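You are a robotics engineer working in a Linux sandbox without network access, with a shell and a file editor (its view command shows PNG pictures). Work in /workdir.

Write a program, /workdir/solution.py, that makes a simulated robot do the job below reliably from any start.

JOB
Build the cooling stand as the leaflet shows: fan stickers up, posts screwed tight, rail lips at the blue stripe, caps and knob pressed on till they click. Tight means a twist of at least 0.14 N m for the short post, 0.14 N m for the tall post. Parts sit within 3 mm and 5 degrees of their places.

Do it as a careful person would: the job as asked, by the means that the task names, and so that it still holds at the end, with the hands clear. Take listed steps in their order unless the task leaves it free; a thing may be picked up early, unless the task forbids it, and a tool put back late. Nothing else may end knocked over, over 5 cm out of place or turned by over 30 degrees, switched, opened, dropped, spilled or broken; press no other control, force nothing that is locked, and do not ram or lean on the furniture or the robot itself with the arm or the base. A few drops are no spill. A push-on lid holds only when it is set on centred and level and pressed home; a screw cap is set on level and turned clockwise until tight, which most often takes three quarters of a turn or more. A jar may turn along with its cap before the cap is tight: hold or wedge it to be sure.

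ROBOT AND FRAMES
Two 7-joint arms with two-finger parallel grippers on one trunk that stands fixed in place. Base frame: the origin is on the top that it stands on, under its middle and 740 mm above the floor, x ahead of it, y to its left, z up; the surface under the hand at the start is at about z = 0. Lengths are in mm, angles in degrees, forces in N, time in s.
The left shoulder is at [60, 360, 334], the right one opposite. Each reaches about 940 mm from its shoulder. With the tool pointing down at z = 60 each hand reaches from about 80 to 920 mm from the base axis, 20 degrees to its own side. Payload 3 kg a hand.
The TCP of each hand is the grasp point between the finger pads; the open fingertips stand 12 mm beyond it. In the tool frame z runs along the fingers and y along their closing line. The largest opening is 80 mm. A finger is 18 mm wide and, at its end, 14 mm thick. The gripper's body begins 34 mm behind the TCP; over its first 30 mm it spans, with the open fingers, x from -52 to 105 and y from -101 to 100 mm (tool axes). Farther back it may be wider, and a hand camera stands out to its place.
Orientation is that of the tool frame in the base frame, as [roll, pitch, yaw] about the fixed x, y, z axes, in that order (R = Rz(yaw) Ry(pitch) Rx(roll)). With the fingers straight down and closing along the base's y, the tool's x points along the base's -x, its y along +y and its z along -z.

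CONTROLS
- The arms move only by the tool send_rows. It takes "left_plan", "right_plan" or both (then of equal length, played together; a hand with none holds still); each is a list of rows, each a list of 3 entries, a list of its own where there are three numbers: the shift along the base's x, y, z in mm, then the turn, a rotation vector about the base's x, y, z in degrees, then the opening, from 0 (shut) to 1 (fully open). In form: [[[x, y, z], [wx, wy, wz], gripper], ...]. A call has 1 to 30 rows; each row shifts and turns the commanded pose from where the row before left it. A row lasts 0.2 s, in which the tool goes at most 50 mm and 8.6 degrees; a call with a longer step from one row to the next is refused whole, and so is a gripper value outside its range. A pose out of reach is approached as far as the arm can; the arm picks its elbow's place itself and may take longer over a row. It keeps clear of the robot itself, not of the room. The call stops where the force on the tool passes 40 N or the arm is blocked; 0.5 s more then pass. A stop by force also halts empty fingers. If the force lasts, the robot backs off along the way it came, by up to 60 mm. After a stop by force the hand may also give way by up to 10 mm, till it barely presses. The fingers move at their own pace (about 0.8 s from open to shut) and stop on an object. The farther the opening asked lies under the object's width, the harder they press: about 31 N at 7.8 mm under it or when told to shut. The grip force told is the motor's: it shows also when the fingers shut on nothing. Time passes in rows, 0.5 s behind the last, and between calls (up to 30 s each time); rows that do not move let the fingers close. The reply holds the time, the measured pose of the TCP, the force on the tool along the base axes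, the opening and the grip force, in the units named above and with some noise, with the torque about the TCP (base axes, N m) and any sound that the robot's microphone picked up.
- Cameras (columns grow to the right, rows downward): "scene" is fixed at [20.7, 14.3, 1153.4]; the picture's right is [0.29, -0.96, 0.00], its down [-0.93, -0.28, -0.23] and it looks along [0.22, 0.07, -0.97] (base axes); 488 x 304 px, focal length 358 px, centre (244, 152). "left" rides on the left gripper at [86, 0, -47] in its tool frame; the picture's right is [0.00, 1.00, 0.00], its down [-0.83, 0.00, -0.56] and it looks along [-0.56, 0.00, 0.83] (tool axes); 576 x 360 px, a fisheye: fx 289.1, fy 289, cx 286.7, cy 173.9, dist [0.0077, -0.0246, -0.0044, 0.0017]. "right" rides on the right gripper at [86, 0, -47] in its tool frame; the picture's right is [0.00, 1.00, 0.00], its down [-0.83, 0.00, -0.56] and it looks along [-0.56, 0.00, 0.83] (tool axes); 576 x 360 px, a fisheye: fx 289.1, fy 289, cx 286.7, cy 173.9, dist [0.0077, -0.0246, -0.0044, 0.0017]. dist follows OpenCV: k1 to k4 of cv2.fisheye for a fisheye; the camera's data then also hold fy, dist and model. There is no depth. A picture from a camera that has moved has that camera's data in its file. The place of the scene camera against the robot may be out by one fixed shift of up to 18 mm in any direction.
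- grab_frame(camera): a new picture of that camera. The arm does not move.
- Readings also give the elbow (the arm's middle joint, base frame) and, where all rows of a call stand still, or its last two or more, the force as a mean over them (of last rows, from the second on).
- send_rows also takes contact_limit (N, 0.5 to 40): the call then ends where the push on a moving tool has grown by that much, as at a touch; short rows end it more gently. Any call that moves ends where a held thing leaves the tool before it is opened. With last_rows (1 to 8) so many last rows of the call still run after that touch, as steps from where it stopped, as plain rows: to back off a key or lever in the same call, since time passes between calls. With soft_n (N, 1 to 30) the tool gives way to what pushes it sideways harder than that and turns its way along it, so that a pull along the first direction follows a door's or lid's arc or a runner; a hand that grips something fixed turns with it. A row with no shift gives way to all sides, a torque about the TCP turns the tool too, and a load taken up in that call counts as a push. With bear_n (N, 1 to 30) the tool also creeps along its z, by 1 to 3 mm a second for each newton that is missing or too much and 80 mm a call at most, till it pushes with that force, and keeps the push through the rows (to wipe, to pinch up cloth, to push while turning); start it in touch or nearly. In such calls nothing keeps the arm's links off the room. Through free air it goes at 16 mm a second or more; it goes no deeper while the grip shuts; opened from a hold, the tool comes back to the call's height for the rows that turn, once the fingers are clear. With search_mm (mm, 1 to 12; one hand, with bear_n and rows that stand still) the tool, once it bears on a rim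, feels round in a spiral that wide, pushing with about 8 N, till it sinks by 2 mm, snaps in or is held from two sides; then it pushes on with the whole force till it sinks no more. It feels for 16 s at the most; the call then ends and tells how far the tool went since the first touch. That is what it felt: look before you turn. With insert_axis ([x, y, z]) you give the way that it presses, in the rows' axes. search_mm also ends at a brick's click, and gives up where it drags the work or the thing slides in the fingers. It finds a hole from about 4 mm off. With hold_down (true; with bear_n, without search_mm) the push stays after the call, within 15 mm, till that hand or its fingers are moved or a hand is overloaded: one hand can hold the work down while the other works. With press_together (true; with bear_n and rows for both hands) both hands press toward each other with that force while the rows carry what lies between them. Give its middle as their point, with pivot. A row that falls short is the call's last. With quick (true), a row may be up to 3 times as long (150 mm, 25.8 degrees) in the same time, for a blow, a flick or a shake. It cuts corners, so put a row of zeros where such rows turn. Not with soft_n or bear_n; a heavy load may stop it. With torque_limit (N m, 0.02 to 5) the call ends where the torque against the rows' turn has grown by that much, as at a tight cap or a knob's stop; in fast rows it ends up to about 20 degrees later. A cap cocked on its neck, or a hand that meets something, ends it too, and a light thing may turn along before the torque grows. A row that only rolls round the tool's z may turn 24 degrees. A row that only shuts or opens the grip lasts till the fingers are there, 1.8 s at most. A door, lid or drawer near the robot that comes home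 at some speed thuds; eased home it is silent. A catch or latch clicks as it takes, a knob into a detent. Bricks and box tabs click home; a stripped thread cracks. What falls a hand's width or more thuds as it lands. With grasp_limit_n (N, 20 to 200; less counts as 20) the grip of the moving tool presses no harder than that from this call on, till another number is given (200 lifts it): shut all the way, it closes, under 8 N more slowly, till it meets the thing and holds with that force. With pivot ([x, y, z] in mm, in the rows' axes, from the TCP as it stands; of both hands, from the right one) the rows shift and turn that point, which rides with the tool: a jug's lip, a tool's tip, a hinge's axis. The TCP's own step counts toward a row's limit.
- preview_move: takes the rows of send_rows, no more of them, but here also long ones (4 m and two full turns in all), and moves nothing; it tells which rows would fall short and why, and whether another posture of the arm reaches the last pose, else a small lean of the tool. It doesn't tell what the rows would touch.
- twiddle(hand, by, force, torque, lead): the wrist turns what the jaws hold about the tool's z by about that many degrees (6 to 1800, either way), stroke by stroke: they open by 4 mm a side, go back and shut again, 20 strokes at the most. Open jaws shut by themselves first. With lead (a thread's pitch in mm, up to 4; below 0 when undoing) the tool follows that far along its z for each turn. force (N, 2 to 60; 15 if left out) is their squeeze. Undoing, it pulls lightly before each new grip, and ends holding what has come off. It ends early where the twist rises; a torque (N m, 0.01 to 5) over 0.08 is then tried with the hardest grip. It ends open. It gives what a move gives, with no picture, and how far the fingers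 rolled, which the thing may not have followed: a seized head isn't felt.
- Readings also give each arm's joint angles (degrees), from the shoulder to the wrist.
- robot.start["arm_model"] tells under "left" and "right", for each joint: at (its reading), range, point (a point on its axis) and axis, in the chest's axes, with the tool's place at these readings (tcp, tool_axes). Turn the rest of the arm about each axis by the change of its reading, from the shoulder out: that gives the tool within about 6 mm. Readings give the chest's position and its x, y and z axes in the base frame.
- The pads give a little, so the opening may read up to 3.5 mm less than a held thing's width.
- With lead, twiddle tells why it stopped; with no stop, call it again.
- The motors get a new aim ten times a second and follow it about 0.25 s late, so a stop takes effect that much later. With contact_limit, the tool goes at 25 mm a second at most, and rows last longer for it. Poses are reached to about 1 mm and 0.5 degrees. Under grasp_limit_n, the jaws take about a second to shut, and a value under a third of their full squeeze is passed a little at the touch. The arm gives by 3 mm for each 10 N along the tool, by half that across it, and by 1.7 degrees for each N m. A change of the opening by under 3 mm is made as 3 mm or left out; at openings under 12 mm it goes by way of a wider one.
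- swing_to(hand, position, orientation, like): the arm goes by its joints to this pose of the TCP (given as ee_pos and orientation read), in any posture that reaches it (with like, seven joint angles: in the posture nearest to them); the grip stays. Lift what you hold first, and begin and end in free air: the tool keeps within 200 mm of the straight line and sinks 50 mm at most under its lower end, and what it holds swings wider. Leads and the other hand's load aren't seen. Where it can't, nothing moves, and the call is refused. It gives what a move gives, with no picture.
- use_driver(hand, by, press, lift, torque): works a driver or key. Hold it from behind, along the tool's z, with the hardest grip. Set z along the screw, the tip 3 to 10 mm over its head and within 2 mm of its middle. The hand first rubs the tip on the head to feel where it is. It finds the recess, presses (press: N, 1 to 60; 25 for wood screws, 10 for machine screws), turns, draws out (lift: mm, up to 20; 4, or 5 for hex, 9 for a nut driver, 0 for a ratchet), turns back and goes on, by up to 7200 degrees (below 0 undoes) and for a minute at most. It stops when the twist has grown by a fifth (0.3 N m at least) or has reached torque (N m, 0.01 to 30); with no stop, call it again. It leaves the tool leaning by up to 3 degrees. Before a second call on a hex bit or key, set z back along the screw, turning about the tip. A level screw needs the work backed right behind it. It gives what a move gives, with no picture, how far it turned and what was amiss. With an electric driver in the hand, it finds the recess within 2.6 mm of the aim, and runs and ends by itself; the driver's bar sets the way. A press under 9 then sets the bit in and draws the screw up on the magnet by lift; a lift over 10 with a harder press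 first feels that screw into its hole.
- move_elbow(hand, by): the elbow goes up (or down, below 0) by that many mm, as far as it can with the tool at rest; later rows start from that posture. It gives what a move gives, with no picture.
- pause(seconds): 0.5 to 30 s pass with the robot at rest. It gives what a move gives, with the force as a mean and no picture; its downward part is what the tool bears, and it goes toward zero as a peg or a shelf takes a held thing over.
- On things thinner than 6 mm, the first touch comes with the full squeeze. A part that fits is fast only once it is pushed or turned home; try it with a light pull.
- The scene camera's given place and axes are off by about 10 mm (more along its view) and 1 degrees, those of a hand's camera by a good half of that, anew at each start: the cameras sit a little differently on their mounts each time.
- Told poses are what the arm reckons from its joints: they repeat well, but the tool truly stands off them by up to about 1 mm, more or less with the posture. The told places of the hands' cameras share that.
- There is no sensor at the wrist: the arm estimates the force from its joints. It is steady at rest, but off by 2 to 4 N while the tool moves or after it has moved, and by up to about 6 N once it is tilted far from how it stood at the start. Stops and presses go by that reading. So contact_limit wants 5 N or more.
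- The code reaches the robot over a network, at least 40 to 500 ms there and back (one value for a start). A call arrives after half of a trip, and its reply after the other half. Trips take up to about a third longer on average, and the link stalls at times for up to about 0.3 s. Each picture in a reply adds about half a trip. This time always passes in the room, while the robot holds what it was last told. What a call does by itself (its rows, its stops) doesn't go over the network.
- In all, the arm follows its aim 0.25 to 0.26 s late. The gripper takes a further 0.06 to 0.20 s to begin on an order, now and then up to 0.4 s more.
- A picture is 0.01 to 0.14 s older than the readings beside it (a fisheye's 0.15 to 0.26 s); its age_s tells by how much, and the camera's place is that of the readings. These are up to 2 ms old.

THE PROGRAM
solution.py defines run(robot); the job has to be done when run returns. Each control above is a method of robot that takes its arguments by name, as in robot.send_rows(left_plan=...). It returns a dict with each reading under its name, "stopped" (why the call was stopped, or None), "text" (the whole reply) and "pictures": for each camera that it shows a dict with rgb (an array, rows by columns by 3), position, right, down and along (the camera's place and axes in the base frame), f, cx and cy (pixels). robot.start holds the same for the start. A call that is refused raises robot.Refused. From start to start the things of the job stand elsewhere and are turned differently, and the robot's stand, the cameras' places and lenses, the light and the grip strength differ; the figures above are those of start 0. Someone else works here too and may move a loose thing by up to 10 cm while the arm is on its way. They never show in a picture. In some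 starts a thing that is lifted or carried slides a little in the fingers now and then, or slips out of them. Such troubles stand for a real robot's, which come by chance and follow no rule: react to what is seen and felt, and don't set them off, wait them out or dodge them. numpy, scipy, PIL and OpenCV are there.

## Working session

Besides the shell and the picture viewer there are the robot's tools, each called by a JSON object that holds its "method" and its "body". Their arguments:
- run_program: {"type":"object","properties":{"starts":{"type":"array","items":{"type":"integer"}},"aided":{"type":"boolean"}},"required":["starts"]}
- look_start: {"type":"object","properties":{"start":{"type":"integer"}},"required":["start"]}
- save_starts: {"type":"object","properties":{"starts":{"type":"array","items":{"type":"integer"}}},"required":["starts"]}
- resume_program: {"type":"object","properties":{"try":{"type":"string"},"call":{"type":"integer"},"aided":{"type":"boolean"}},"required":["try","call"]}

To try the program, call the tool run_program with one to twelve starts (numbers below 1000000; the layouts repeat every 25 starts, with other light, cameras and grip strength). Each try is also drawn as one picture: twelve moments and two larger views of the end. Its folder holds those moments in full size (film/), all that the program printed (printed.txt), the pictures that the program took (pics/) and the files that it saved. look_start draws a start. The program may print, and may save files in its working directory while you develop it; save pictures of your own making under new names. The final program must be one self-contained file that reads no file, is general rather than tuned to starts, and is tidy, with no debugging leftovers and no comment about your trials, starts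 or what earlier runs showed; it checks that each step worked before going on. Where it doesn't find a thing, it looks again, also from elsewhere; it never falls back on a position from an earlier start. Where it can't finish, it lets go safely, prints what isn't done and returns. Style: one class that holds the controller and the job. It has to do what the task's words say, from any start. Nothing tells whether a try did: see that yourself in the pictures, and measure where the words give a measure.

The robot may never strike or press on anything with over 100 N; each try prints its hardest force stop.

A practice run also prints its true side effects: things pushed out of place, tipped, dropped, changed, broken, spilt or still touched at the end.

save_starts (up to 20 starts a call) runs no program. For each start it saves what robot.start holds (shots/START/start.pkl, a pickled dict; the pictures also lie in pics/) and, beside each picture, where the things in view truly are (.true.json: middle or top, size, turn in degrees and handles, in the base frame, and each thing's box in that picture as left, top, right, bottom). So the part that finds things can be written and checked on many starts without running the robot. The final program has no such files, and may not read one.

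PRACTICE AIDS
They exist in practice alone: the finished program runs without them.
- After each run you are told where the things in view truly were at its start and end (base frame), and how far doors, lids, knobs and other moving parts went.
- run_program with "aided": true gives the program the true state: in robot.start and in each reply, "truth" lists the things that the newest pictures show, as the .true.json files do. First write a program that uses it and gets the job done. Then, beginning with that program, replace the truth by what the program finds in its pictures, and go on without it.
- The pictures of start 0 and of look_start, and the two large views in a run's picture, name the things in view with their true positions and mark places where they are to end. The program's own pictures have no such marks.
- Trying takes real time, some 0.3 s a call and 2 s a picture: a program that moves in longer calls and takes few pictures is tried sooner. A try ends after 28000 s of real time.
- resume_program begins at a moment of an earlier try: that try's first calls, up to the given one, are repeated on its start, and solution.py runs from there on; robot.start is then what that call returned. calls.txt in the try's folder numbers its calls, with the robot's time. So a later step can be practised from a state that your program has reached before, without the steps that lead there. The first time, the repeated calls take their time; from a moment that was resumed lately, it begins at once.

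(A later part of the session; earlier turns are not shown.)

```bash
cd /workdir && wc -l src/*.py && cat src/a_geometry.py
```

```text
  268 src/a_geometry.py
  207 src/b_parts.py
  262 src/c_pictures.py
  306 src/d_motion.py
  178 src/e_seeing.py
  150 src/f_planning.py
  214 src/g_handling.py
   73 src/h_job.py
 1658 total
"""Builds the laptop cooling stand in the leaflet's order: fans, guards, caps, knob, posts, rails.

Lengths are in mm and angles in degrees. A pose is a 4 x 4 matrix. A solid is (pose, half size, round): a box, or a
cylinder about its own z. A part's frame lies in the middle of its underside, as it sits in the finished stand.
"""
import heapq
import itertools
from types import SimpleNamespace as Record

import cv2
import numpy as np
from numpy.linalg import inv, norm
from scipy.optimize import least_squares
from scipy.spatial.distance import cdist
from scipy.spatial.transform import Rotation

HANDS = ('left', 'right')
OTHER = {'left': 'right', 'right': 'left'}
STILL = [(np.zeros(3), np.zeros(3))]


# ---------------------------------------------------------------------------------------------------- geometry

def turn(axis, degrees):
    """Rotation matrices about a named axis, one for each angle."""
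    angle = np.radians(np.asarray(degrees, float))
    i, j, k = np.roll([0, 1, 2], -'xyz'.index(axis))
    matrix = np.zeros(angle.shape + (3, 3))
    matrix[..., i, i] = 1
    matrix[..., j, j] = matrix[..., k, k] = np.cos(angle)
    matrix[..., k, j] = np.sin(angle)
    matrix[..., j, k] = -np.sin(angle)
    return matrix


def frame(origin=(0, 0, 0), yaw=0, pitch=0, roll=0):
    pose = np.eye(4)
    pose[:3, :3] = turn('z', yaw) @ turn('y', pitch) @ turn('x', roll)
    pose[:3, 3] = origin
    return pose


def tool_frame(origin, yaw, tilt=0):
    """A tool pose with the fingers down. At yaw 0 its camera looks along +x; a positive tilt raises the camera."""
    return frame(origin, yaw, tilt + 180)


def carry(pose, points):
    return np.asarray(points, float) @ pose[:3, :3].T + pose[:3, 3]


def nudged(pose, shift, spin=(0, 0, 0)):
    """The pose shifted along the base axes and turned about its own origin by a rotation vector."""
    result = pose.copy()
    result[:3, :3] = cv2.Rodrigues(np.radians(spin))[0] @ pose[:3, :3]
    result[:3, 3] += shift
    return result


def raised(pose, height):
    return nudged(pose, (0, 0, height))


def backed(tool, length):
    """The tool pose drawn back as steeply as it can without moving along its closing line."""
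    way = np.array([0, 0, 1]) - tool[2, 1] * tool[:3, 1]
    return nudged(tool, length * way / norm(way))


def difference(start, end):
    """The shift and the rotation vector that lead from one pose to another."""
    return end[:3, 3] - start[:3, 3], Rotation.from_matrix(end[:3, :3] @ start[:3, :3].T).as_rotvec(degrees=True)


def heading(vector):
    return np.degrees(np.arctan2(vector[1], vector[0]))


def box(length, width, bottom, top, x=0, y=0):
    return frame((x, y, (bottom + top) / 2)), np.array([length, width, top - bottom]) / 2, False


def rod(diameter, bottom, top, x=0, y=0):
    return box(diameter, diameter, bottom, top, x, y)[:2] + (True,)


def placed(solids, pose):
    return [(pose @ own, half, is_round) for own, half, is_round in solids]


def in_solids(solids, points):
    """The points in each solid's own frame, and the solids' half sizes."""
    poses = np.array([solid[0] for solid in solids])
    axes = poses[:, :3, :3].transpose(1, 0, 2).reshape(3, -1)
    local = (points @ axes).reshape(points.shape[:-1] + (len(solids), 3))
    return local - np.einsum('ni,nij->nj', poses[:, :3, 3], poses[:, :3, :3]), np.array([solid[1] for solid in solids])


def distance(solids, points):
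    """Signed distance from each point to the nearest solid."""
    if not solids:
        return np.full(points.shape[:-1], np.inf)
    local, half = in_solids(solids, points)
    is_round = np.array([solid[2] for solid in solids])
    x, y, z = np.moveaxis(np.abs(local), -1, 0)
    a, c = np.where(is_round, np.sqrt(x * x + y * y), x) - half[:, 0], z - half[:, 2]
    b = np.where(is_round, -np.inf, y - half[:, 1])
    outside = np.sqrt(np.maximum(a, 0) ** 2 + np.maximum(b, 0) ** 2 + np.maximum(c, 0) ** 2)
    return (outside + np.minimum(np.maximum(np.maximum(a, b), c), 0)).min(-1)


def hidden(solids, eye, points, margin=0.0):
    """Which of the points the solids, grown by the margin, hide from the eye."""
    if not solids or not len(points):
        return np.zeros(len(points), bool)
    local, half = in_solids(solids, points)
    start, half = in_solids(solids, eye)[0], half + margin
    way = local - start + 1e-9
    is_round = np.array([solid[2] for solid in solids])
    near, far = (-np.sign(way) * half - start) / way, (np.sign(way) * half - start) / way
    a, b = (way[..., :2] ** 2).sum(-1), (way[..., :2] * start[:, :2]).sum(-1)
    square = b * b - a * ((start[:, :2] ** 2).sum(-1) - half[:, 0] ** 2)
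    root = np.sign(square) * np.sqrt(np.abs(square))
    enter = np.where(is_round, (-b - root) / a, np.maximum(near[..., 0], near[..., 1]))
    leave = np.where(is_round, (-b + root) / a, np.minimum(far[..., 0], far[..., 1]))
    enter, leave = np.maximum(enter, near[..., 2]), np.minimum(leave, far[..., 2])
    return (np.maximum(enter, 0) < np.minimum(leave, 1)).any(-1)


def corners(solid):
    """Points whose convex hull is the solid."""
    pose, half, is_round = solid
    angle = np.radians(np.arange(0, 360, 18))
    ring = np.c_[np.cos(angle), np.sin(angle)] if is_round else np.array([(1, 1), (-1, 1), (-1, -1), (1, -1)])
    return carry(pose, np.vstack([np.c_[ring, np.full(len(ring), side)] for side in (-1, 1)]) * half)


def spheres(*rows):
    """Rows of (xs, ys, zs, radius), each spread over all its combinations, as an array of x, y, z, radius."""
    return np.array([spot for row in rows for spot in itertools.product(*map(np.atleast_1d, row))], float)


# ---------------------------------------------------------------------------------------------------- the robot

SHOULDER = np.array([60.0, -360.0, 334.0])          # of the right arm; the left arm is its mirror image
MIRROR = np.array([1.0, -1.0, 1.0])
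LINK_TWIST = (0, -90, 90, 90, -90, 90, 90)
LINK_OFFSET = np.array([[0, 0, 0], [0, 0, 0], [0, -316, 0], [82.5, 0, 0], [-82.5, 384, 0], [0, 0, 0], [88, 0, 0]])
JOINT_SIGN, JOINT_ZERO = np.array([1, 1, 1, -1, 1, -1, 1]), np.array([0, 0, 0, 0, 0, 180, 45])
TOOL_LENGTH, TOOL_TURN = 207, turn('z', 135)
HOME = np.array([0.0, -35.0, 0.0, 140.0, 0.0, 75.0, 0.0])
WAITING = np.array([25.0, -12.0, 0.0, 152.0, 0.0, 40.0])
LINK_SPHERES = (
    spheres((0, (-80, -30), 0, 58)),
    spheres((0, 0, (30, 80), 58), (0, (-70, -130, -190), 0, 60)),
    spheres((0, 0, -70, 60), (82, (20, 60), 0, 56)),
    spheres((0, 0, (20, 60), 56), (-82, (60, 110), 0, 58)),
    spheres((0, 0, -220, 55), (0, 52, -175, 45), (0, 85, (-125, -70), 36), (0, (30, 80), 0, 52)),
    spheres((0, 0, 9, 52), (88, (-20, 35), 0, 50)))
ARM_RADII = np.concatenate([link[:, 3] for link in LINK_SPHERES])
ARM_LINKS = np.concatenate([np.full(len(link), i) for i, link in enumerate(LINK_SPHERES)])
HAND_BODY = spheres(((-13, 13), np.linspace(-95, 95, 14), -41, 11), (0, np.linspace(-78, 78, 6), (-64, -88), 31),
                    (92, 0, -66, 22), (55, 0, -83, 14), (-47, (-11, 11), (-51, -76), 8),
                    (0, 0, (-135, -170), 49), (0, (-68, 68), -130, 28))
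CAMERA_STAND = [rod(102, 0, 58), rod(60, 0, 90), box(190, 60, 82, 101, -26),
                (frame((-4, 0, 100), 0, -10) @ frame((0, 0, 450)), np.array([20, 20, 450.0]), True)]
ARM_BASE = {hand: [box(166, 190, 0, 30, -11, y), box(154, 150, 0, 140, -17, y), rod(150, 0, 145, 60, y),
                   rod(122, 0, 395, 60, y)] for hand, y in zip(HANDS, (360, -360))}
BASE_COLUMNS = [rod(150, 0, 145, 60, y) for y in (360, -360)]


def link_turn(index, angle):
    return turn('x', LINK_TWIST[index]) @ turn('z', angle)


def arm_frames(hand, joints):
    """Origins and axes of the seven links and of the tool, for one posture or many."""
    angles = np.asarray(joints) * JOINT_SIGN + JOINT_ZERO
    origin, axes, links = SHOULDER + np.zeros(angles.shape[:-1] + (3,)), np.eye(3), []
    for i in range(7):
        origin, axes = origin + axes @ LINK_OFFSET[i], axes @ link_turn(i, angles[..., i])
        links.append((origin, axes))
    side = MIRROR if hand == 'left' else np.ones(3)
    links.append((origin + axes[..., 2] * TOOL_LENGTH, axes @ TOOL_TURN * side))
    return [(origin * side, axes * side[:, None]) for origin, axes in links]


def tool_pose(hand, joints):
    pose = np.eye(4)
    pose[:3, 3], pose[:3, :3] = arm_frames(hand, joints)[-1]
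    return pose


def on_link(link, points):
    origin, axes = link
    return points[:, :3] @ np.swapaxes(axes, -1, -2) + origin[..., None, :]


def arm_points(links):
    return np.concatenate([on_link(link, shape) for link, shape in zip(links, LINK_SPHERES)], axis=-2)


def arm_spheres(hand, joints):
    """Middles and radii of spheres that cover an arm and its open hand."""
    links, shape = arm_frames(hand, joints), np.vstack([HAND_BODY, spheres((0, (-40, 40), -10, 28))])
    return np.vstack([arm_points(links), on_link(links[-1], shape)]), np.r_[ARM_RADII, shape[:, 3]]


def parked(hand, spot):
    """A posture in which an arm leaves the most room for the other one to work at a spot."""
    away = spot[:2] * (MIRROR[:2] if hand == 'left' else 1) - SHOULDER[:2]
    if norm(away) > 340:
        return np.array([-15.0 if hand == 'left' else 0.0, -55, 0, 120, 0, 90, 0])
    bearing = 15 * np.round(heading(away) / 15)
    if hand == 'left' and bearing > 50:
        return np.array([bearing - 180, -10, 0, 110, 0, 80, 0])
    return np.array([np.clip(bearing, -15, 45 if hand == 'left' else 15), -65, 0, 110, 0, 90, 0])


def sphere_gap(points, radii, others, other_radii):
    """The least gap between each set of spheres and one other set."""
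    gaps = cdist(points.reshape(-1, 3), others) - other_radii
    return (gaps.min(1).reshape(points.shape[:-1]) - radii).min(-1)


def finger_points(opening):
    """Small spheres over both fingers."""
    one = spheres(((-9, 0, 9), (0, 7, 14), (12, 3), 1), ((-9, 9), (0, 15), -6, 1), ((-6, 6), 19, (-17, -27), 8))
    one[:, 1] += opening / 2
    return np.vstack([one, one * [1, -1, 1, 1]])


def finger_solids(opening):
    """What the hand hides from its own camera."""
    return [box(46, 206, -110, -33)] + [solid for side in (-1, 1) for solid in (
        box(18, 15, -8, 12, 0, side * (opening / 2 + 7.5)), box(22, 20, -22, -4, 0, side * (opening / 2 + 15)),
        box(22, 16, -34, -20, 0, side * (opening / 2 + 20)))]


def postures(hand, pose, limits, step=4.0):
    """The joint angles that give a tool pose, for a spread of angles of the last joint."""
    side = MIRROR if hand == 'left' else np.ones(3)
    tcp, axes = pose[:3, 3] * side, pose[:3, :3] * side * side[:, None]
    in_plane = heading(tcp - SHOULDER) - heading(axes[:, 1]) + 90
    last = np.arange(limits[6, 0] + (in_plane - limits[6, 0]) % step, limits[6, 1], step) + JOINT_ZERO[6]
    a7, branch = np.tile(last, 2), np.repeat([1, -1], len(last))
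    link6 = axes @ TOOL_TURN.T @ link_turn(6, a7).transpose(0, 2, 1)
    wrist = tcp - TOOL_LENGTH * axes[:, 2] - link6 @ LINK_OFFSET[6] - SHOULDER
    upper, fore = np.hypot(316, 82.5), np.hypot(384, 82.5)
    with np.errstate(invalid='ignore'):
        elbow = np.arccos((upper ** 2 + fore ** 2 - (wrist ** 2).sum(1)) / (2 * upper * fore))
        a4 = np.degrees(elbow + np.arctan2(316, 82.5) + np.arctan2(384, 82.5)) - 360
        in4 = np.array([82.5, 0, 316]) @ link_turn(3, a4) + LINK_OFFSET[4]
        in6 = np.einsum('ni,nij->nj', wrist, link6)
        a6 = np.degrees(np.arctan2(in6[:, 0], in6[:, 1]) + branch * np.arccos(in4[:, 1] / norm(in6[:, :2], axis=1)))
    link5 = link6 @ link_turn(5, a6).transpose(0, 2, 1)
    in5 = np.einsum('ni,nij->nj', wrist, link5) * np.sign(in4[:, :1])
    a5 = np.degrees(np.arctan2(-in5[:, 1], in5[:, 0]))
    link3 = link5 @ (link_turn(3, a4) @ link_turn(4, a5)).transpose(0, 2, 1)
    found = []
    for s in (1, -1):
        a1, a3 = np.arctan2(s * link3[:, 1, 2], s * link3[:, 0, 2]), np.arctan2(s * link3[:, 2, 1], -s * link3[:, 2, 0])
        shoulder = np.degrees([a1, s * np.arccos(np.clip(link3[:, 2, 2], -1, 1)), a3])
        found.append((np.c_[shoulder.T, a4, a5, a6 % 360, a7] - JOINT_ZERO) * JOINT_SIGN)
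    found = np.vstack(found)
    return found[((found > limits[:, 0] + 3) & (found < limits[:, 1] - 3)).all(1)]
```

```bash
cd /workdir && cat src/b_parts.py
```

```text
# ---------------------------------------------------------------------------------------------------- the parts

BEVEL = np.array([0.11, 0.11, 0.27])                # by this much the outline of a round part falls short of its size


def outline(solid):
    """Samples of a solid's edges: rows of point, direction and the normals of the two faces that meet there."""
    pose, half, is_round = solid
    if is_round:
        half = half - BEVEL
        angle = np.radians(np.arange(0, 361, 6 if half[0] > 4 else 15))
        ring = half[0] * np.c_[np.cos(angle), np.sin(angle), 0 * angle]
    else:
        ring = np.array([(1, 1, 0), (-1, 1, 0), (-1, -1, 0), (1, -1, 0), (1, 1, 0)]) * half
    up = np.array([0, 0, 1.0])
    faces = np.cross(np.diff(ring, axis=0), up)
    rows = []
    for i, face in enumerate(faces):
        rows += [segment(ring[i] + side * half[2] * up, ring[i + 1] + side * half[2] * up, side * up, face)
                 for side in (-1, 1)]
        rows.append(segment(ring[i] - half[2] * up, ring[i] + half[2] * up, faces[i - 1], face, 1.5))
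    rows = np.concatenate(rows) @ pose[:3, :3].T
    rows[:, 0] += pose[:3, 3]
    return rows


def segment(start, end, face=(0, 0, 1), other=(0, 0, 0), spacing=3.0):
    """Edge samples along a line. Without a second face it is a mark, seen wherever its face is."""
    start, way = np.array(start, float), np.subtract(end, start)
    count = int(np.ceil(norm(way) / spacing))
    return np.array([(start + way * (i + 0.5) / count, way / norm(way), face, other) for i in range(count)], float)


def path(points, face=(0, 0, 1)):
    return np.concatenate([segment(start, end, face) for start, end in zip(points, points[1:])])


def circle(radius, x, y, z, up=1):
    """Edge samples round a hole or a mark in a face that looks up or down."""
    angle = np.linspace(0, 2 * np.pi, int(12 + 2 * radius), endpoint=False)
    return np.array([((x + radius * np.cos(a), y + radius * np.sin(a), z), (-np.sin(a), np.cos(a), 0), (0, 0, up),
                      (0, 0, 0)) for a in angle])


def inside(solid):
    """Points spread through a solid."""
    pose, half, is_round = solid
    spots = np.array(list(itertools.product(*[np.linspace(-0.6, 0.6, int(np.clip(size / 3, 3, 7))) for size in half])))
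    return carry(pose, spots * half)


def model(colours, solids, marks=(), alike=360, hold=14):
    """A kind of part. It looks alike after a turn by `alike` degrees; `hold` is the TCP's height in a grip from above."""
    edges = [outline(solid) for solid in solids]
    owner = np.concatenate([np.full(len(rows), i) for i, rows in enumerate(edges)]
                           + [np.zeros(len(rows), int) for rows in marks])
    return Record(colours=colours.split(), solids=solids, body=np.vstack([inside(solid) for solid in solids]), edges=np.concatenate(edges + list(marks)), owner=owner,
                  hull=np.vstack([corners(solid) for solid in solids]), size=2 * solids[0][1], round=solids[0][2],
                  turns=np.arange(0, 360, alike), hold=hold)


def corner_holes(z, up=1):
    return [circle(2.5, x, y, z, up) for x in (-20, 20) for y in (-20, 20)]


def rail_holes(z, up=1):
    return [circle(4.75, x, 0, z, up) for x in (-STUD_X, STUD_X)]


def post(colour, length):
    return model(colour, [rod(25, 0, length), rod(7.5, length, length + 9)], [circle(3.15, 0, 0, 0, -1)], 15, length - 5)


PLATE_TOP, PIN_TOP, STUD_TOP, SHAFT_TOP = 24, 54, 34, 37
FAN_X, STUD_X, STUD_Y = (-75, 0, 75), 128, 72
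PINS = [(x + side * 20, side * 20) for x in FAN_X for side in (-1, 1)]
STUDS = [(x, y) for y in (-STUD_Y, STUD_Y) for x in (-STUD_X, STUD_X)]
STRIPE = [(-100, -93, 24), (100, -93, 24), (100, -85, 24), (-100, -85, 24), (-100, -93, 24)]
RIM = [(-149.6, -94.6, 23.8), (149.6, -94.6, 23.8), (149.6, 94.6, 23.8), (-149.6, 94.6, 23.8), (-149.6, -94.6, 23.8)]
MODELS = {
    'plate': model('grey', [box(300, 190, 18, PLATE_TOP)], [circle(22, x, 0, 24) for x in FAN_X] + [path(STRIPE), path(RIM)]),
    'fan': model('black orange', [box(50, 50, 0, 15)],
                 [circle(9, 0, 0, 15), circle(23, 0, 0, 15)] + corner_holes(15) + corner_holes(0, -1), 90),
    'guard': model('grey', [box(50, 50, 0, 8)], [circle(22.5, 0, 0, 8)] + corner_holes(8) + corner_holes(0, -1), 90),
    'cap': model('red', [rod(12, 0, 13)], alike=15),
    'knob': model('orange', [rod(20, 0, 16)], alike=15),
    'short post': post('blue', 42),
    'tall post': post('black', 66),
    'lipped rail': model('blue', [box(290, 24, 0, 14), box(36, 4, 14, 28, -90, -10), box(36, 4, 14, 28, 90, -10)],
                         rail_holes(14)),
    'plain rail': model('black', [box(290, 24, 0, 14)], rail_holes(14), 180),
}
PLATE_PARTS = ([rod(4, PLATE_TOP, PIN_TOP, *spot) for spot in PINS] + [rod(6, PLATE_TOP, SHAFT_TOP, STUD_X, 0)]
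               + [rod(6, PLATE_TOP, STUD_TOP, *spot) for spot in STUDS])
LEAFLET_BULK = [(frame(roll=60) @ frame((0, 153, -30)), np.array([215, 157, 35.0]), False), box(430, 125, 0, 220, 0, 160)]
FINGER_ROOM, HOVER = 5, 60
TILTS = ((0,), (15, -15), (30, -30), (45,), (55, -32))
FLIPS = ((-32, 58), (50, -40), (-25, 48))           # tilts of the hand that turn a part onto its next face
STROKE = range(15, 121, 15)
TIGHT, STEPS, DOWN = 0.14, 40, [0, 0, -1]


def seats():
    """The places on the plate in the leaflet's order, each with the height of what the part is threaded onto."""
    rows = ([('fan', (x, 0, 24), PIN_TOP) for x in FAN_X] + [('guard', (x, 0, 39), PIN_TOP) for x in FAN_X]
            + [('cap', (x, y, 47), PIN_TOP) for x, y in PINS] + [('knob', (STUD_X, 0, 25.5), SHAFT_TOP)]
            + [('short post' if y < 0 else 'tall post', (x, y, 24), STUD_TOP) for x, y in STUDS]
            + [('lipped rail', (0, -STUD_Y, 66), 75), ('plain rail', (0, STUD_Y, 90), 99)])
    return [Record(kind=kind, pose=frame(spot), depth=top - spot[2], lift=max(top, PIN_TOP) - spot[2] + 30,
                   proud=6.5 if 'post' in kind else 3.5 if kind in ('cap', 'knob') else 2.5,
                   screwed='post' in kind, pressed=kind in ('cap', 'knob'), part=None, done=False)
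            for kind, spot, top in rows]


def resting_poses(kind):
    """For each way in which a part may lie, its poses at all headings, with its middle over the origin."""
    model = MODELS[kind]
    step = 2 if model.size[0] > 100 else 15
    groups = [[frame(yaw=yaw) for yaw in range(0, min(360 // len(model.turns), 180), step)]]
    if 'post' in kind:
        groups.append([frame(yaw=yaw, pitch=90) for yaw in range(0, 360, step)])
    return [[nudged(pose, -middle(model, pose)) for pose in poses] for poses in groups]


def upright(pose):
    return pose[2, 2] > 0.9


def middle(model, pose):
    return (pose @ model.solids[0][0])[:3, 3]


def resting(model, pose, floor=0.0):
    """The pose lowered onto a level surface."""
    return raised(pose, floor + 0.3 - carry(pose, model.hull)[:, 2].min())


def footing(model, pose):
    """The direction in the part's frame that points up once it has toppled to rest, and how near it is to a tipping point."""
    up = pose[2, :3]
    axes = np.array([up * [1, 1, 0] + 1e-9, up * [0, 0, 1] + 1e-9]) if model.round else np.diag(up + 1e-9)
    loads = norm(axes / model.size, axis=1)
    best, second = np.argsort(-loads)[:2]
    return axes[best] / norm(axes[best]), loads[second] / loads[best]


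def settled(model, pose):
    """The pose in which the part comes to rest when it is let go on the table."""
    up = pose[:3, :3] @ footing(model, pose)[0]
    axis = np.cross(up, (0, 0, 1))
    spin = axis * np.degrees(np.arctan2(norm(axis), up[2])) / (norm(axis) + 1e-12)
    level = nudged(pose, (0, 0, 0), spin)
    return resting(model, nudged(level, middle(model, pose) - middle(model, level)))


def headroom(tilt):
    """How high over a level surface the TCP of a tilted hand has to stay."""
    return np.interp(tilt, (-45, -32, -15, 0, 15, 45, 52, 60), (33.5, 17.3, 16, 14, 16, 17, 18.5, 24))


def tilt_of(tool):
    return np.degrees(np.arctan2(tool[2, 0], -tool[2, 2]))


def release_pose(rest, grip):
    """The part's pose when it is let go: at rest, unless the hand cannot come down that far."""
    tool = rest @ grip
    return raised(rest, max(headroom(tilt_of(tool)) - tool[2, 3], 0))


def span(model, grip):
    """How wide the part is between the fingers."""
    return np.ptp(carry(inv(grip), model.hull)[:, 1])


def grips(model, pose, tilt, after):
    """Tool poses in the part's frame that take it with one tilt to its faces and can set it down with another."""
    pose = settled(model, pose)
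    hull, side, level = carry(pose, model.hull), np.sign(after - tilt), abs(pose[2, 2]) > 0.7
    centre, floor, top = middle(model, pose), hull[:, 2].min(), hull[:, 2].max()
    height = floor + max(model.hold if upright(pose) else centre[2] - floor, headroom(tilt))
    if height - 14.5 > (centre[2] - 3 if model.round and not level else top - 5):
        return []
    if level:
        yaws, half = heading(pose[:, 0]) + np.arange(0, 360, 15 if model.round else 90), model.size[0] / 2
    else:
        yaws = heading(pose[:, 2]) + (np.array([90 + 90 * side]) if side else np.arange(0, 360, 90))
        half = model.size[2] / 2
    along = -side * np.clip(headroom(after) + 1 - half, 0, half - 1)
    if not side and tilt in TILTS[-1]:
        along = np.sign(tilt) * min(0.72 * min(half, model.size[0] / 2) + 1, 19)
    found = []
    for yaw in yaws:
        tool = tool_frame(np.r_[centre[:2], height] + along * turn('z', yaw)[:, 0], yaw, tilt)
        across = carry(inv(tool), hull)[:, 1]
        if np.ptp(across) < 76 and (distance(placed(model.solids, pose), carry(tool, HAND_BODY[:, :3]))
                                    > HAND_BODY[:, 3] + 2).all():
            found.append(inv(pose) @ tool @ frame((0, (across.min() + across.max()) / 2, 0)))
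    return [grip for grip in found if not side or lands_well(model, grip, after)]


def lands_well(model, grip, tilt):
    """Whether a part that is let go from a tilted hand has only a little way to fall, and no doubt which way."""
    rest = resting(model, tool_frame((0, 0, 0), 0, tilt) @ inv(grip))
    fall = release_pose(rest, grip)[2, 3] - rest[2, 3]
    return footing(model, rest)[1] < 0.5 and fall < 7 and middle(model, rest)[2] < 40
```

```bash
cd /workdir && cat src/c_pictures.py
```

```text
# ---------------------------------------------------------------------------------------------------- pictures

MAP_CORNER, MAP_SIZE, MAP_STEP = np.array([-80.0, -900.0]), (420, 900), 2.0
SURVEY = {'left': ((220, 540), (450, 500), (450, 150), (220, 100)),
          'right': ((220, -430), (450, -430), (450, -80), (220, -80))}
SURVEY_SHIFTS = ((0, 0), (-60, 60), (40, -70), (-60, -70), (40, 60))
COLOURS = ('green', 'grey', 'black', 'red', 'orange', 'blue')


def viewpoint(target, yaw, tilt, away):
    """The tool pose from which the hand's camera looks at a target from some way off."""
    pose = tool_frame(target, yaw, tilt)
    return pose @ frame(-np.array([86, 0, -47]) - away * np.array([-0.56, 0, 0.83]))


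def project(view, local):
    """Pixels of points that are given in the fisheye camera's own frame."""
    radius = np.hypot(local[..., 0], local[..., 1]) + 1e-9
    angle = np.arctan2(radius, local[..., 2])
    bent = angle * np.polyval([*view.dist[::-1], 1], angle * angle) / radius
    return local[..., :2] * bent[..., None] * view.focal + view.centre


def in_picture(view, pixels, border=4):
    size = np.array(view.rgb.shape[1::-1])
    return ((pixels > border) & (pixels < size - border)).all(-1) & (norm(pixels - view.centre, axis=-1) < 290 - border)


def in_sight(view, points, blockers=()):
    """The pixels of points in the base frame, and which of them the camera sees."""
    pixels = project(view, carry(inv(view.camera), points))
    seen = in_picture(view, pixels)
    seen[seen] = ~hidden(view.blockers + list(blockers), view.camera[:3, 3], points[seen], 1.0)
    return pixels, seen


def sample(image, pixels, how=cv2.INTER_LINEAR):
    spots = pixels.reshape(len(pixels), -1, 2).astype(np.float32)
    return cv2.remap(image, spots, None, how).reshape(pixels.shape[:-1] + image.shape[2:])


def blurred(image, width):
    return cv2.GaussianBlur(image, (0, 0), width)


def ramp(values, zero, one):
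    return np.clip((values - zero) / (one - zero), 0, 1)


def tints(rgb, blur):
    """Greenness, warmth and lightness of each pixel. Shade changes only the last, sunlight hardly the first."""
    red, green, blue = np.moveaxis(np.log(blurred(rgb, blur) + 6), -1, 0)
    return np.dstack([green - (red + blue) / 2, red - blue, (red + green + blue) / 3])


def table_tint(view):
    """The tints of the table in a picture that shows mostly table."""
    pixels, seen = in_sight(view, np.array(list(itertools.product(range(0, 700, 12), range(-540, 560, 12), [0.0]))))
    values = sample(tints(view.rgb, 2), pixels[seen])
    return np.median(values[values[:, 0] > np.percentile(values[:, 0], 45)], axis=0)


def colour_maps(rgb, table):
    """How much each pixel belongs to each of the COLOURS, judged against the table."""
    greenness, warmth, light = np.moveaxis(tints(rgb, 0.9) - table.astype(np.float32), -1, 0)
    plain = ramp(warmth, -0.55, -0.3) * ramp(warmth, 0.75, 0.45)
    green = plain * ramp(greenness, -0.065, -0.03)
    weight = (blurred(green, 1.5) > 0.8) + np.float32(1e-3)
    shade = light - blurred(light * weight, 15) / blurred(weight, 15)
    neutral, dark = plain * ramp(greenness, -0.32, -0.22), ramp(shade, -0.25, -0.55)
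    black = neutral * np.maximum(dark * (1 - green), ramp(shade, -0.7, -1.0))
    return dict(green=np.maximum(green - black, 0), grey=neutral * (1 - green) * (1 - dark), black=black,
                red=ramp(greenness, -0.2, -0.34) * ramp(warmth, 0.15, 0.4), blue=ramp(warmth, -0.3, -0.65),
                orange=ramp(greenness, -0.28, -0.16) * ramp(warmth, 0.7, 1.0))


def top_view(views, height):
    """The colours of a level plane on the map's grid, drawn from the views that look down on it most steeply."""
    grid = np.full(MAP_SIZE + (3,), float(height))
    grid[..., :2] = MAP_CORNER + MAP_STEP * np.moveaxis(np.indices(MAP_SIZE), 0, -1)
    total, colours = np.full(MAP_SIZE, 1e-6, np.float32), dict.fromkeys(COLOURS, 0)
    for view in views:
        coarse = grid[1::3, 1::3].reshape(-1, 3)
        ray = view.camera[:3, 3] - coarse
        weight = in_sight(view, coarse)[1] * ramp(ray[:, 2] / norm(ray, axis=1), 0.4, 1) ** 4 * 400 / norm(ray, axis=1)
        weight = cv2.erode(weight.reshape(MAP_SIZE[0] // 3, -1).astype(np.float32), None)
        weight, pixels = cv2.resize(weight, MAP_SIZE[::-1]), project(view, carry(inv(view.camera), grid))
        total += weight
        colours = {name: colours[name] + weight * sample(view.colours[name], pixels) for name in COLOURS}
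    return {name: colours[name] / (total + 1e-3) for name in COLOURS}


def cover(solids, grown=0, corner=MAP_CORNER, size=MAP_SIZE):
    """A map of the ground that the solids cover."""
    mask = np.ones(size, np.uint8)
    for solid in solids:
        cells = (corners(solid)[:, :2] - corner) / MAP_STEP
        cv2.fillConvexPoly(mask, cv2.convexHull(np.int32(16 * cells[:, ::-1])), 0, shift=4)
    return (cv2.distanceTransform(mask, cv2.DIST_L2, 3) * MAP_STEP <= grown).astype(np.float32)


def stencil(solids, pose, grown=0):
    """The same as a small map round the origin."""
    half = int(max(np.abs(corners(solid)[:, :2]).max() for solid in placed(solids, pose)) / MAP_STEP) + 14
    return cover(placed(solids, pose), grown, -half * MAP_STEP, (2 * half + 1,) * 2)


def mean_under(colour, mask):
    return cv2.filter2D(colour, -1, mask / mask.sum(), borderType=cv2.BORDER_CONSTANT)


def best_places(poses, match, count, apart):
    """The best few places for any of the poses, as (score, pose). match(pose) rates every cell of the map."""
    scores = np.array([match(pose) for pose in poses])
    best, places = scores.max(0), []
    for _ in range(count):
        cell = np.unravel_index(best.argmax(), MAP_SIZE)
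        pose = nudged(poses[scores[(..., *cell)].argmax()], (*MAP_CORNER + MAP_STEP * np.array(cell), 0))
        places.append((float(best[cell]), pose))
        cv2.circle(best, (int(cell[1]), int(cell[0])), int(apart / MAP_STEP), -1, -1)
    return places


def altered(pose, x, pivot=None):
    """The pose moved by three shifts and three turns, along the axes of a pivot frame or else of its own."""
    pivot = pose if pivot is None else pivot
    return pivot @ nudged(np.eye(4), x[:3], x[3:6]) @ inv(pivot) @ pose


def seen_edges(view, camera, model, pose, blockers):
    """The model's edge samples that the camera sees as outline or marks."""
    edges, eye = model.edges, carry(inv(pose), camera[:3, 3])
    facing = np.einsum('nkj,nj->nk', edges[:, 2:], eye - edges[:, 0]) > 0
    shown = facing[:, 0] != facing[:, 1]
    for i, solid in enumerate(model.solids):
        others = shown & (model.owner != i)
        shown[others] = ~hidden([solid], eye, edges[others, 0], 0.3)
    edges = edges[shown]
    edges = edges[in_picture(view, project(view, carry(inv(camera) @ pose, edges[:, 0])))]
    return edges[~hidden(view.blockers + list(blockers), camera[:3, 3], carry(pose, edges[:, 0]), 1.0)]


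def edge_pixels(view, relative, edges):
    """Where the edge samples lie in the picture, and which way they run there."""
    pixels = project(view, carry(relative, edges[:, 0]))
    along = project(view, carry(relative, edges[:, 0] + 0.1 * edges[:, 1])) - pixels
    return pixels, along / (norm(along, axis=1, keepdims=True) + 1e-9)


def find_edges(view, relative, edges, reach):
    """Looks across each edge sample for a step in the picture. Gives its pixel, the way across, and if it was found."""
    pixels, along = edge_pixels(view, relative, edges)
    across = along[:, ::-1] * [1, -1]
    steps = np.arange(-reach - 1.5, reach + 1.6, 0.5)
    spots = (pixels[:, None, None] + steps[:, None, None] * across[:, None, None]
             + np.array([-1.5, -0.5, 0.5, 1.5])[:, None] * along[:, None, None])
    strip = sample(view.rgb, spots, cv2.INTER_CUBIC).mean(2)
    slope, steps = norm(strip[:, 3:] - strip[:, :-3], axis=2), steps[:-3] + 0.75
    peaks = (slope[:, 1:-1] >= slope[:, :-2]) & (slope[:, 1:-1] >= slope[:, 2:])
    best = (slope[:, 1:-1] * peaks * np.exp(-0.5 * (steps[1:-1] / reach) ** 2)).argmax(1)
    rows = np.arange(len(edges))
    before, top, after = (slope[rows, best + k] for k in range(3))
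    offset = steps[best + 1] + np.clip(0.25 * (before - after) / (before - 2 * top + after - 1e-9), -0.5, 0.5)
    return pixels + offset[:, None] * across, across, peaks[rows, best] & (top > 7)


def gradients(rgb):
    """The products xx, xy and yy of the picture's gradient, summed over its channels."""
    dx, dy = (cv2.Sobel(blurred(rgb, 0.7), -1, *order) / 8 for order in ((1, 0), (0, 1)))
    return np.dstack([(dx * dx).sum(2), (dx * dy).sum(2), (dy * dy).sum(2)])


def vote(views, model, scene, spread, blockers):
    """Rough numbers for fit_edges, by trial: those that lay the model's edges on the sharpest steps."""
    x, chance = np.zeros(len(spread)), np.random.default_rng(0)
    for width in (1, 0.35, 0.12):
        moves = np.vstack([0 * x, chance.normal(0, width, (1500, len(x)))])
        votes = [np.zeros((1, len(moves)))]
        for view in views:
            camera, pose = scene(x, view)
            edges = seen_edges(view, camera, model, pose, blockers)
            edges = edges[::1 + len(edges) // 200]
            if not len(edges):
                continue
            pixels, along = edge_pixels(view, inv(camera) @ pose, edges)
            slopes = np.stack([100 * (project(view, carry(np.linalg.solve(*scene(x + step / 100, view)), edges[:, 0]))
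                                      - pixels) for step in np.diag(spread)], axis=1)
            blur = np.clip(0.15 * width * np.sqrt((slopes ** 2).sum((1, 2)).mean()), 0.3, 4)
            products = sample(blurred(view.gradients, blur), pixels[:, None] + moves @ slopes)
            u, v = along.T
            across, lengthwise = (np.sqrt(np.abs(products @ weights.T[..., None]))[..., 0] for weights in (
                np.array([v * v, -2 * u * v, u * u]), np.array([u * u, 2 * u * v, v * v])))
            strength = np.maximum(across - 0.7 * lengthwise, 0)
            votes.append(strength / (strength + 3))
        away = ((x / np.maximum(spread, 1e-9) + moves) ** 2).sum(1)
        x = x + moves[(np.vstack(votes).mean(0) - 0.003 * away).argmax()] * spread
    return x


def fit_edges(views, model, scene, spread, blockers=(), reaches=None):
    """Finds the numbers x for which the model's edges fall on those of the pictures.

    scene(x, view) gives the poses of the camera and of the model, and spread how far each number may be from zero.
    The fit starts from a vote, or else from zero with the given reaches in pixels.
    The result holds x, how unsure each number is, the share of the edges in view that matched, and their count.
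    """
    def misses(values):
        return np.concatenate([((project(view, carry(np.linalg.solve(*scene(values, view)), points)) - pixels)
                                * across).sum(1) for view, points, pixels, across in matches])

    spread = np.asarray(spread, float)
    free = np.diag(spread)[spread > 0]
    x = 0 * spread if reaches else vote(views, model, scene, spread, blockers)
    for reach in reaches or (3, 2, 2):
        matches, count = [], 0
        for view in views:
            camera, pose = scene(x, view)
            edges = seen_edges(view, camera, model, pose, blockers)
            if len(edges):
                pixels, across, found = find_edges(view, inv(camera) @ pose, edges, reach)
                matches.append((view, edges[found, 0], pixels[found], across[found]))
                count += len(edges)
        if not count:
            return Record(x=0 * x, doubt=spread, share=0.0, count=0)
        miss = misses(x)
        slopes = np.stack([(misses(x + 0.01 * step) - miss) / 0.01 for step in free], axis=1)
        here, move, scale = x[spread > 0] / spread[spread > 0], np.zeros(len(free)), max(reach / 4, 0.4)
        for softness in (3, 2, 1.5, 1, 1, 1):
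            weights = 1 / (1 + ((miss + slopes @ move) / (softness * scale)) ** 2) / (3 * scale) ** 2
            certainty = slopes.T @ (slopes * weights[:, None]) + np.eye(len(free))
            move = -np.linalg.solve(certainty, slopes.T @ (weights * miss) + here)
        x = x + move @ free
    return Record(x=x, doubt=np.sqrt(np.diag(inv(certainty))) @ free, share=(np.abs(misses(x)) < 1).sum() / count,
                  count=count)


def filled(views, model, pose, blockers=()):
    """The share of the model's body in view that shows its colours."""
    values = []
    for view in views:
        pixels, seen = in_sight(view, carry(pose, model.body), blockers)
        if seen.any():
            values.append(sum(sample(view.colours[name], pixels[seen]) for name in model.colours))
    return float(np.minimum(np.concatenate(values), 1).mean()) if values else 0.0


def planar(model, pose, doubt):
    """The spread for a part that has only been shifted and turned on what it lies on."""
    spin = 0 if model.round and abs(pose[2, 2]) > 0.9 else np.degrees(doubt / max(model.size.max() / 2, 15))
    return doubt, doubt, 0, 0, 0, spin


def fit_pose(views, model, pose, spread, pivot=None, blockers=()):
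    """Fits a model near a pose; the spread is along the pivot's axes, by default those of the base at its middle."""
    pivot = frame(middle(model, pose)) if pivot is None else pivot
    fit = fit_edges(views, model, lambda x, view: (view.camera, altered(pose, x, pivot)), spread, blockers)
    fit.pose = altered(pose, fit.x, pivot)
    fit.filled = filled(views, model, fit.pose, blockers)
    fit.score = fit.share * fit.filled
    return fit
```

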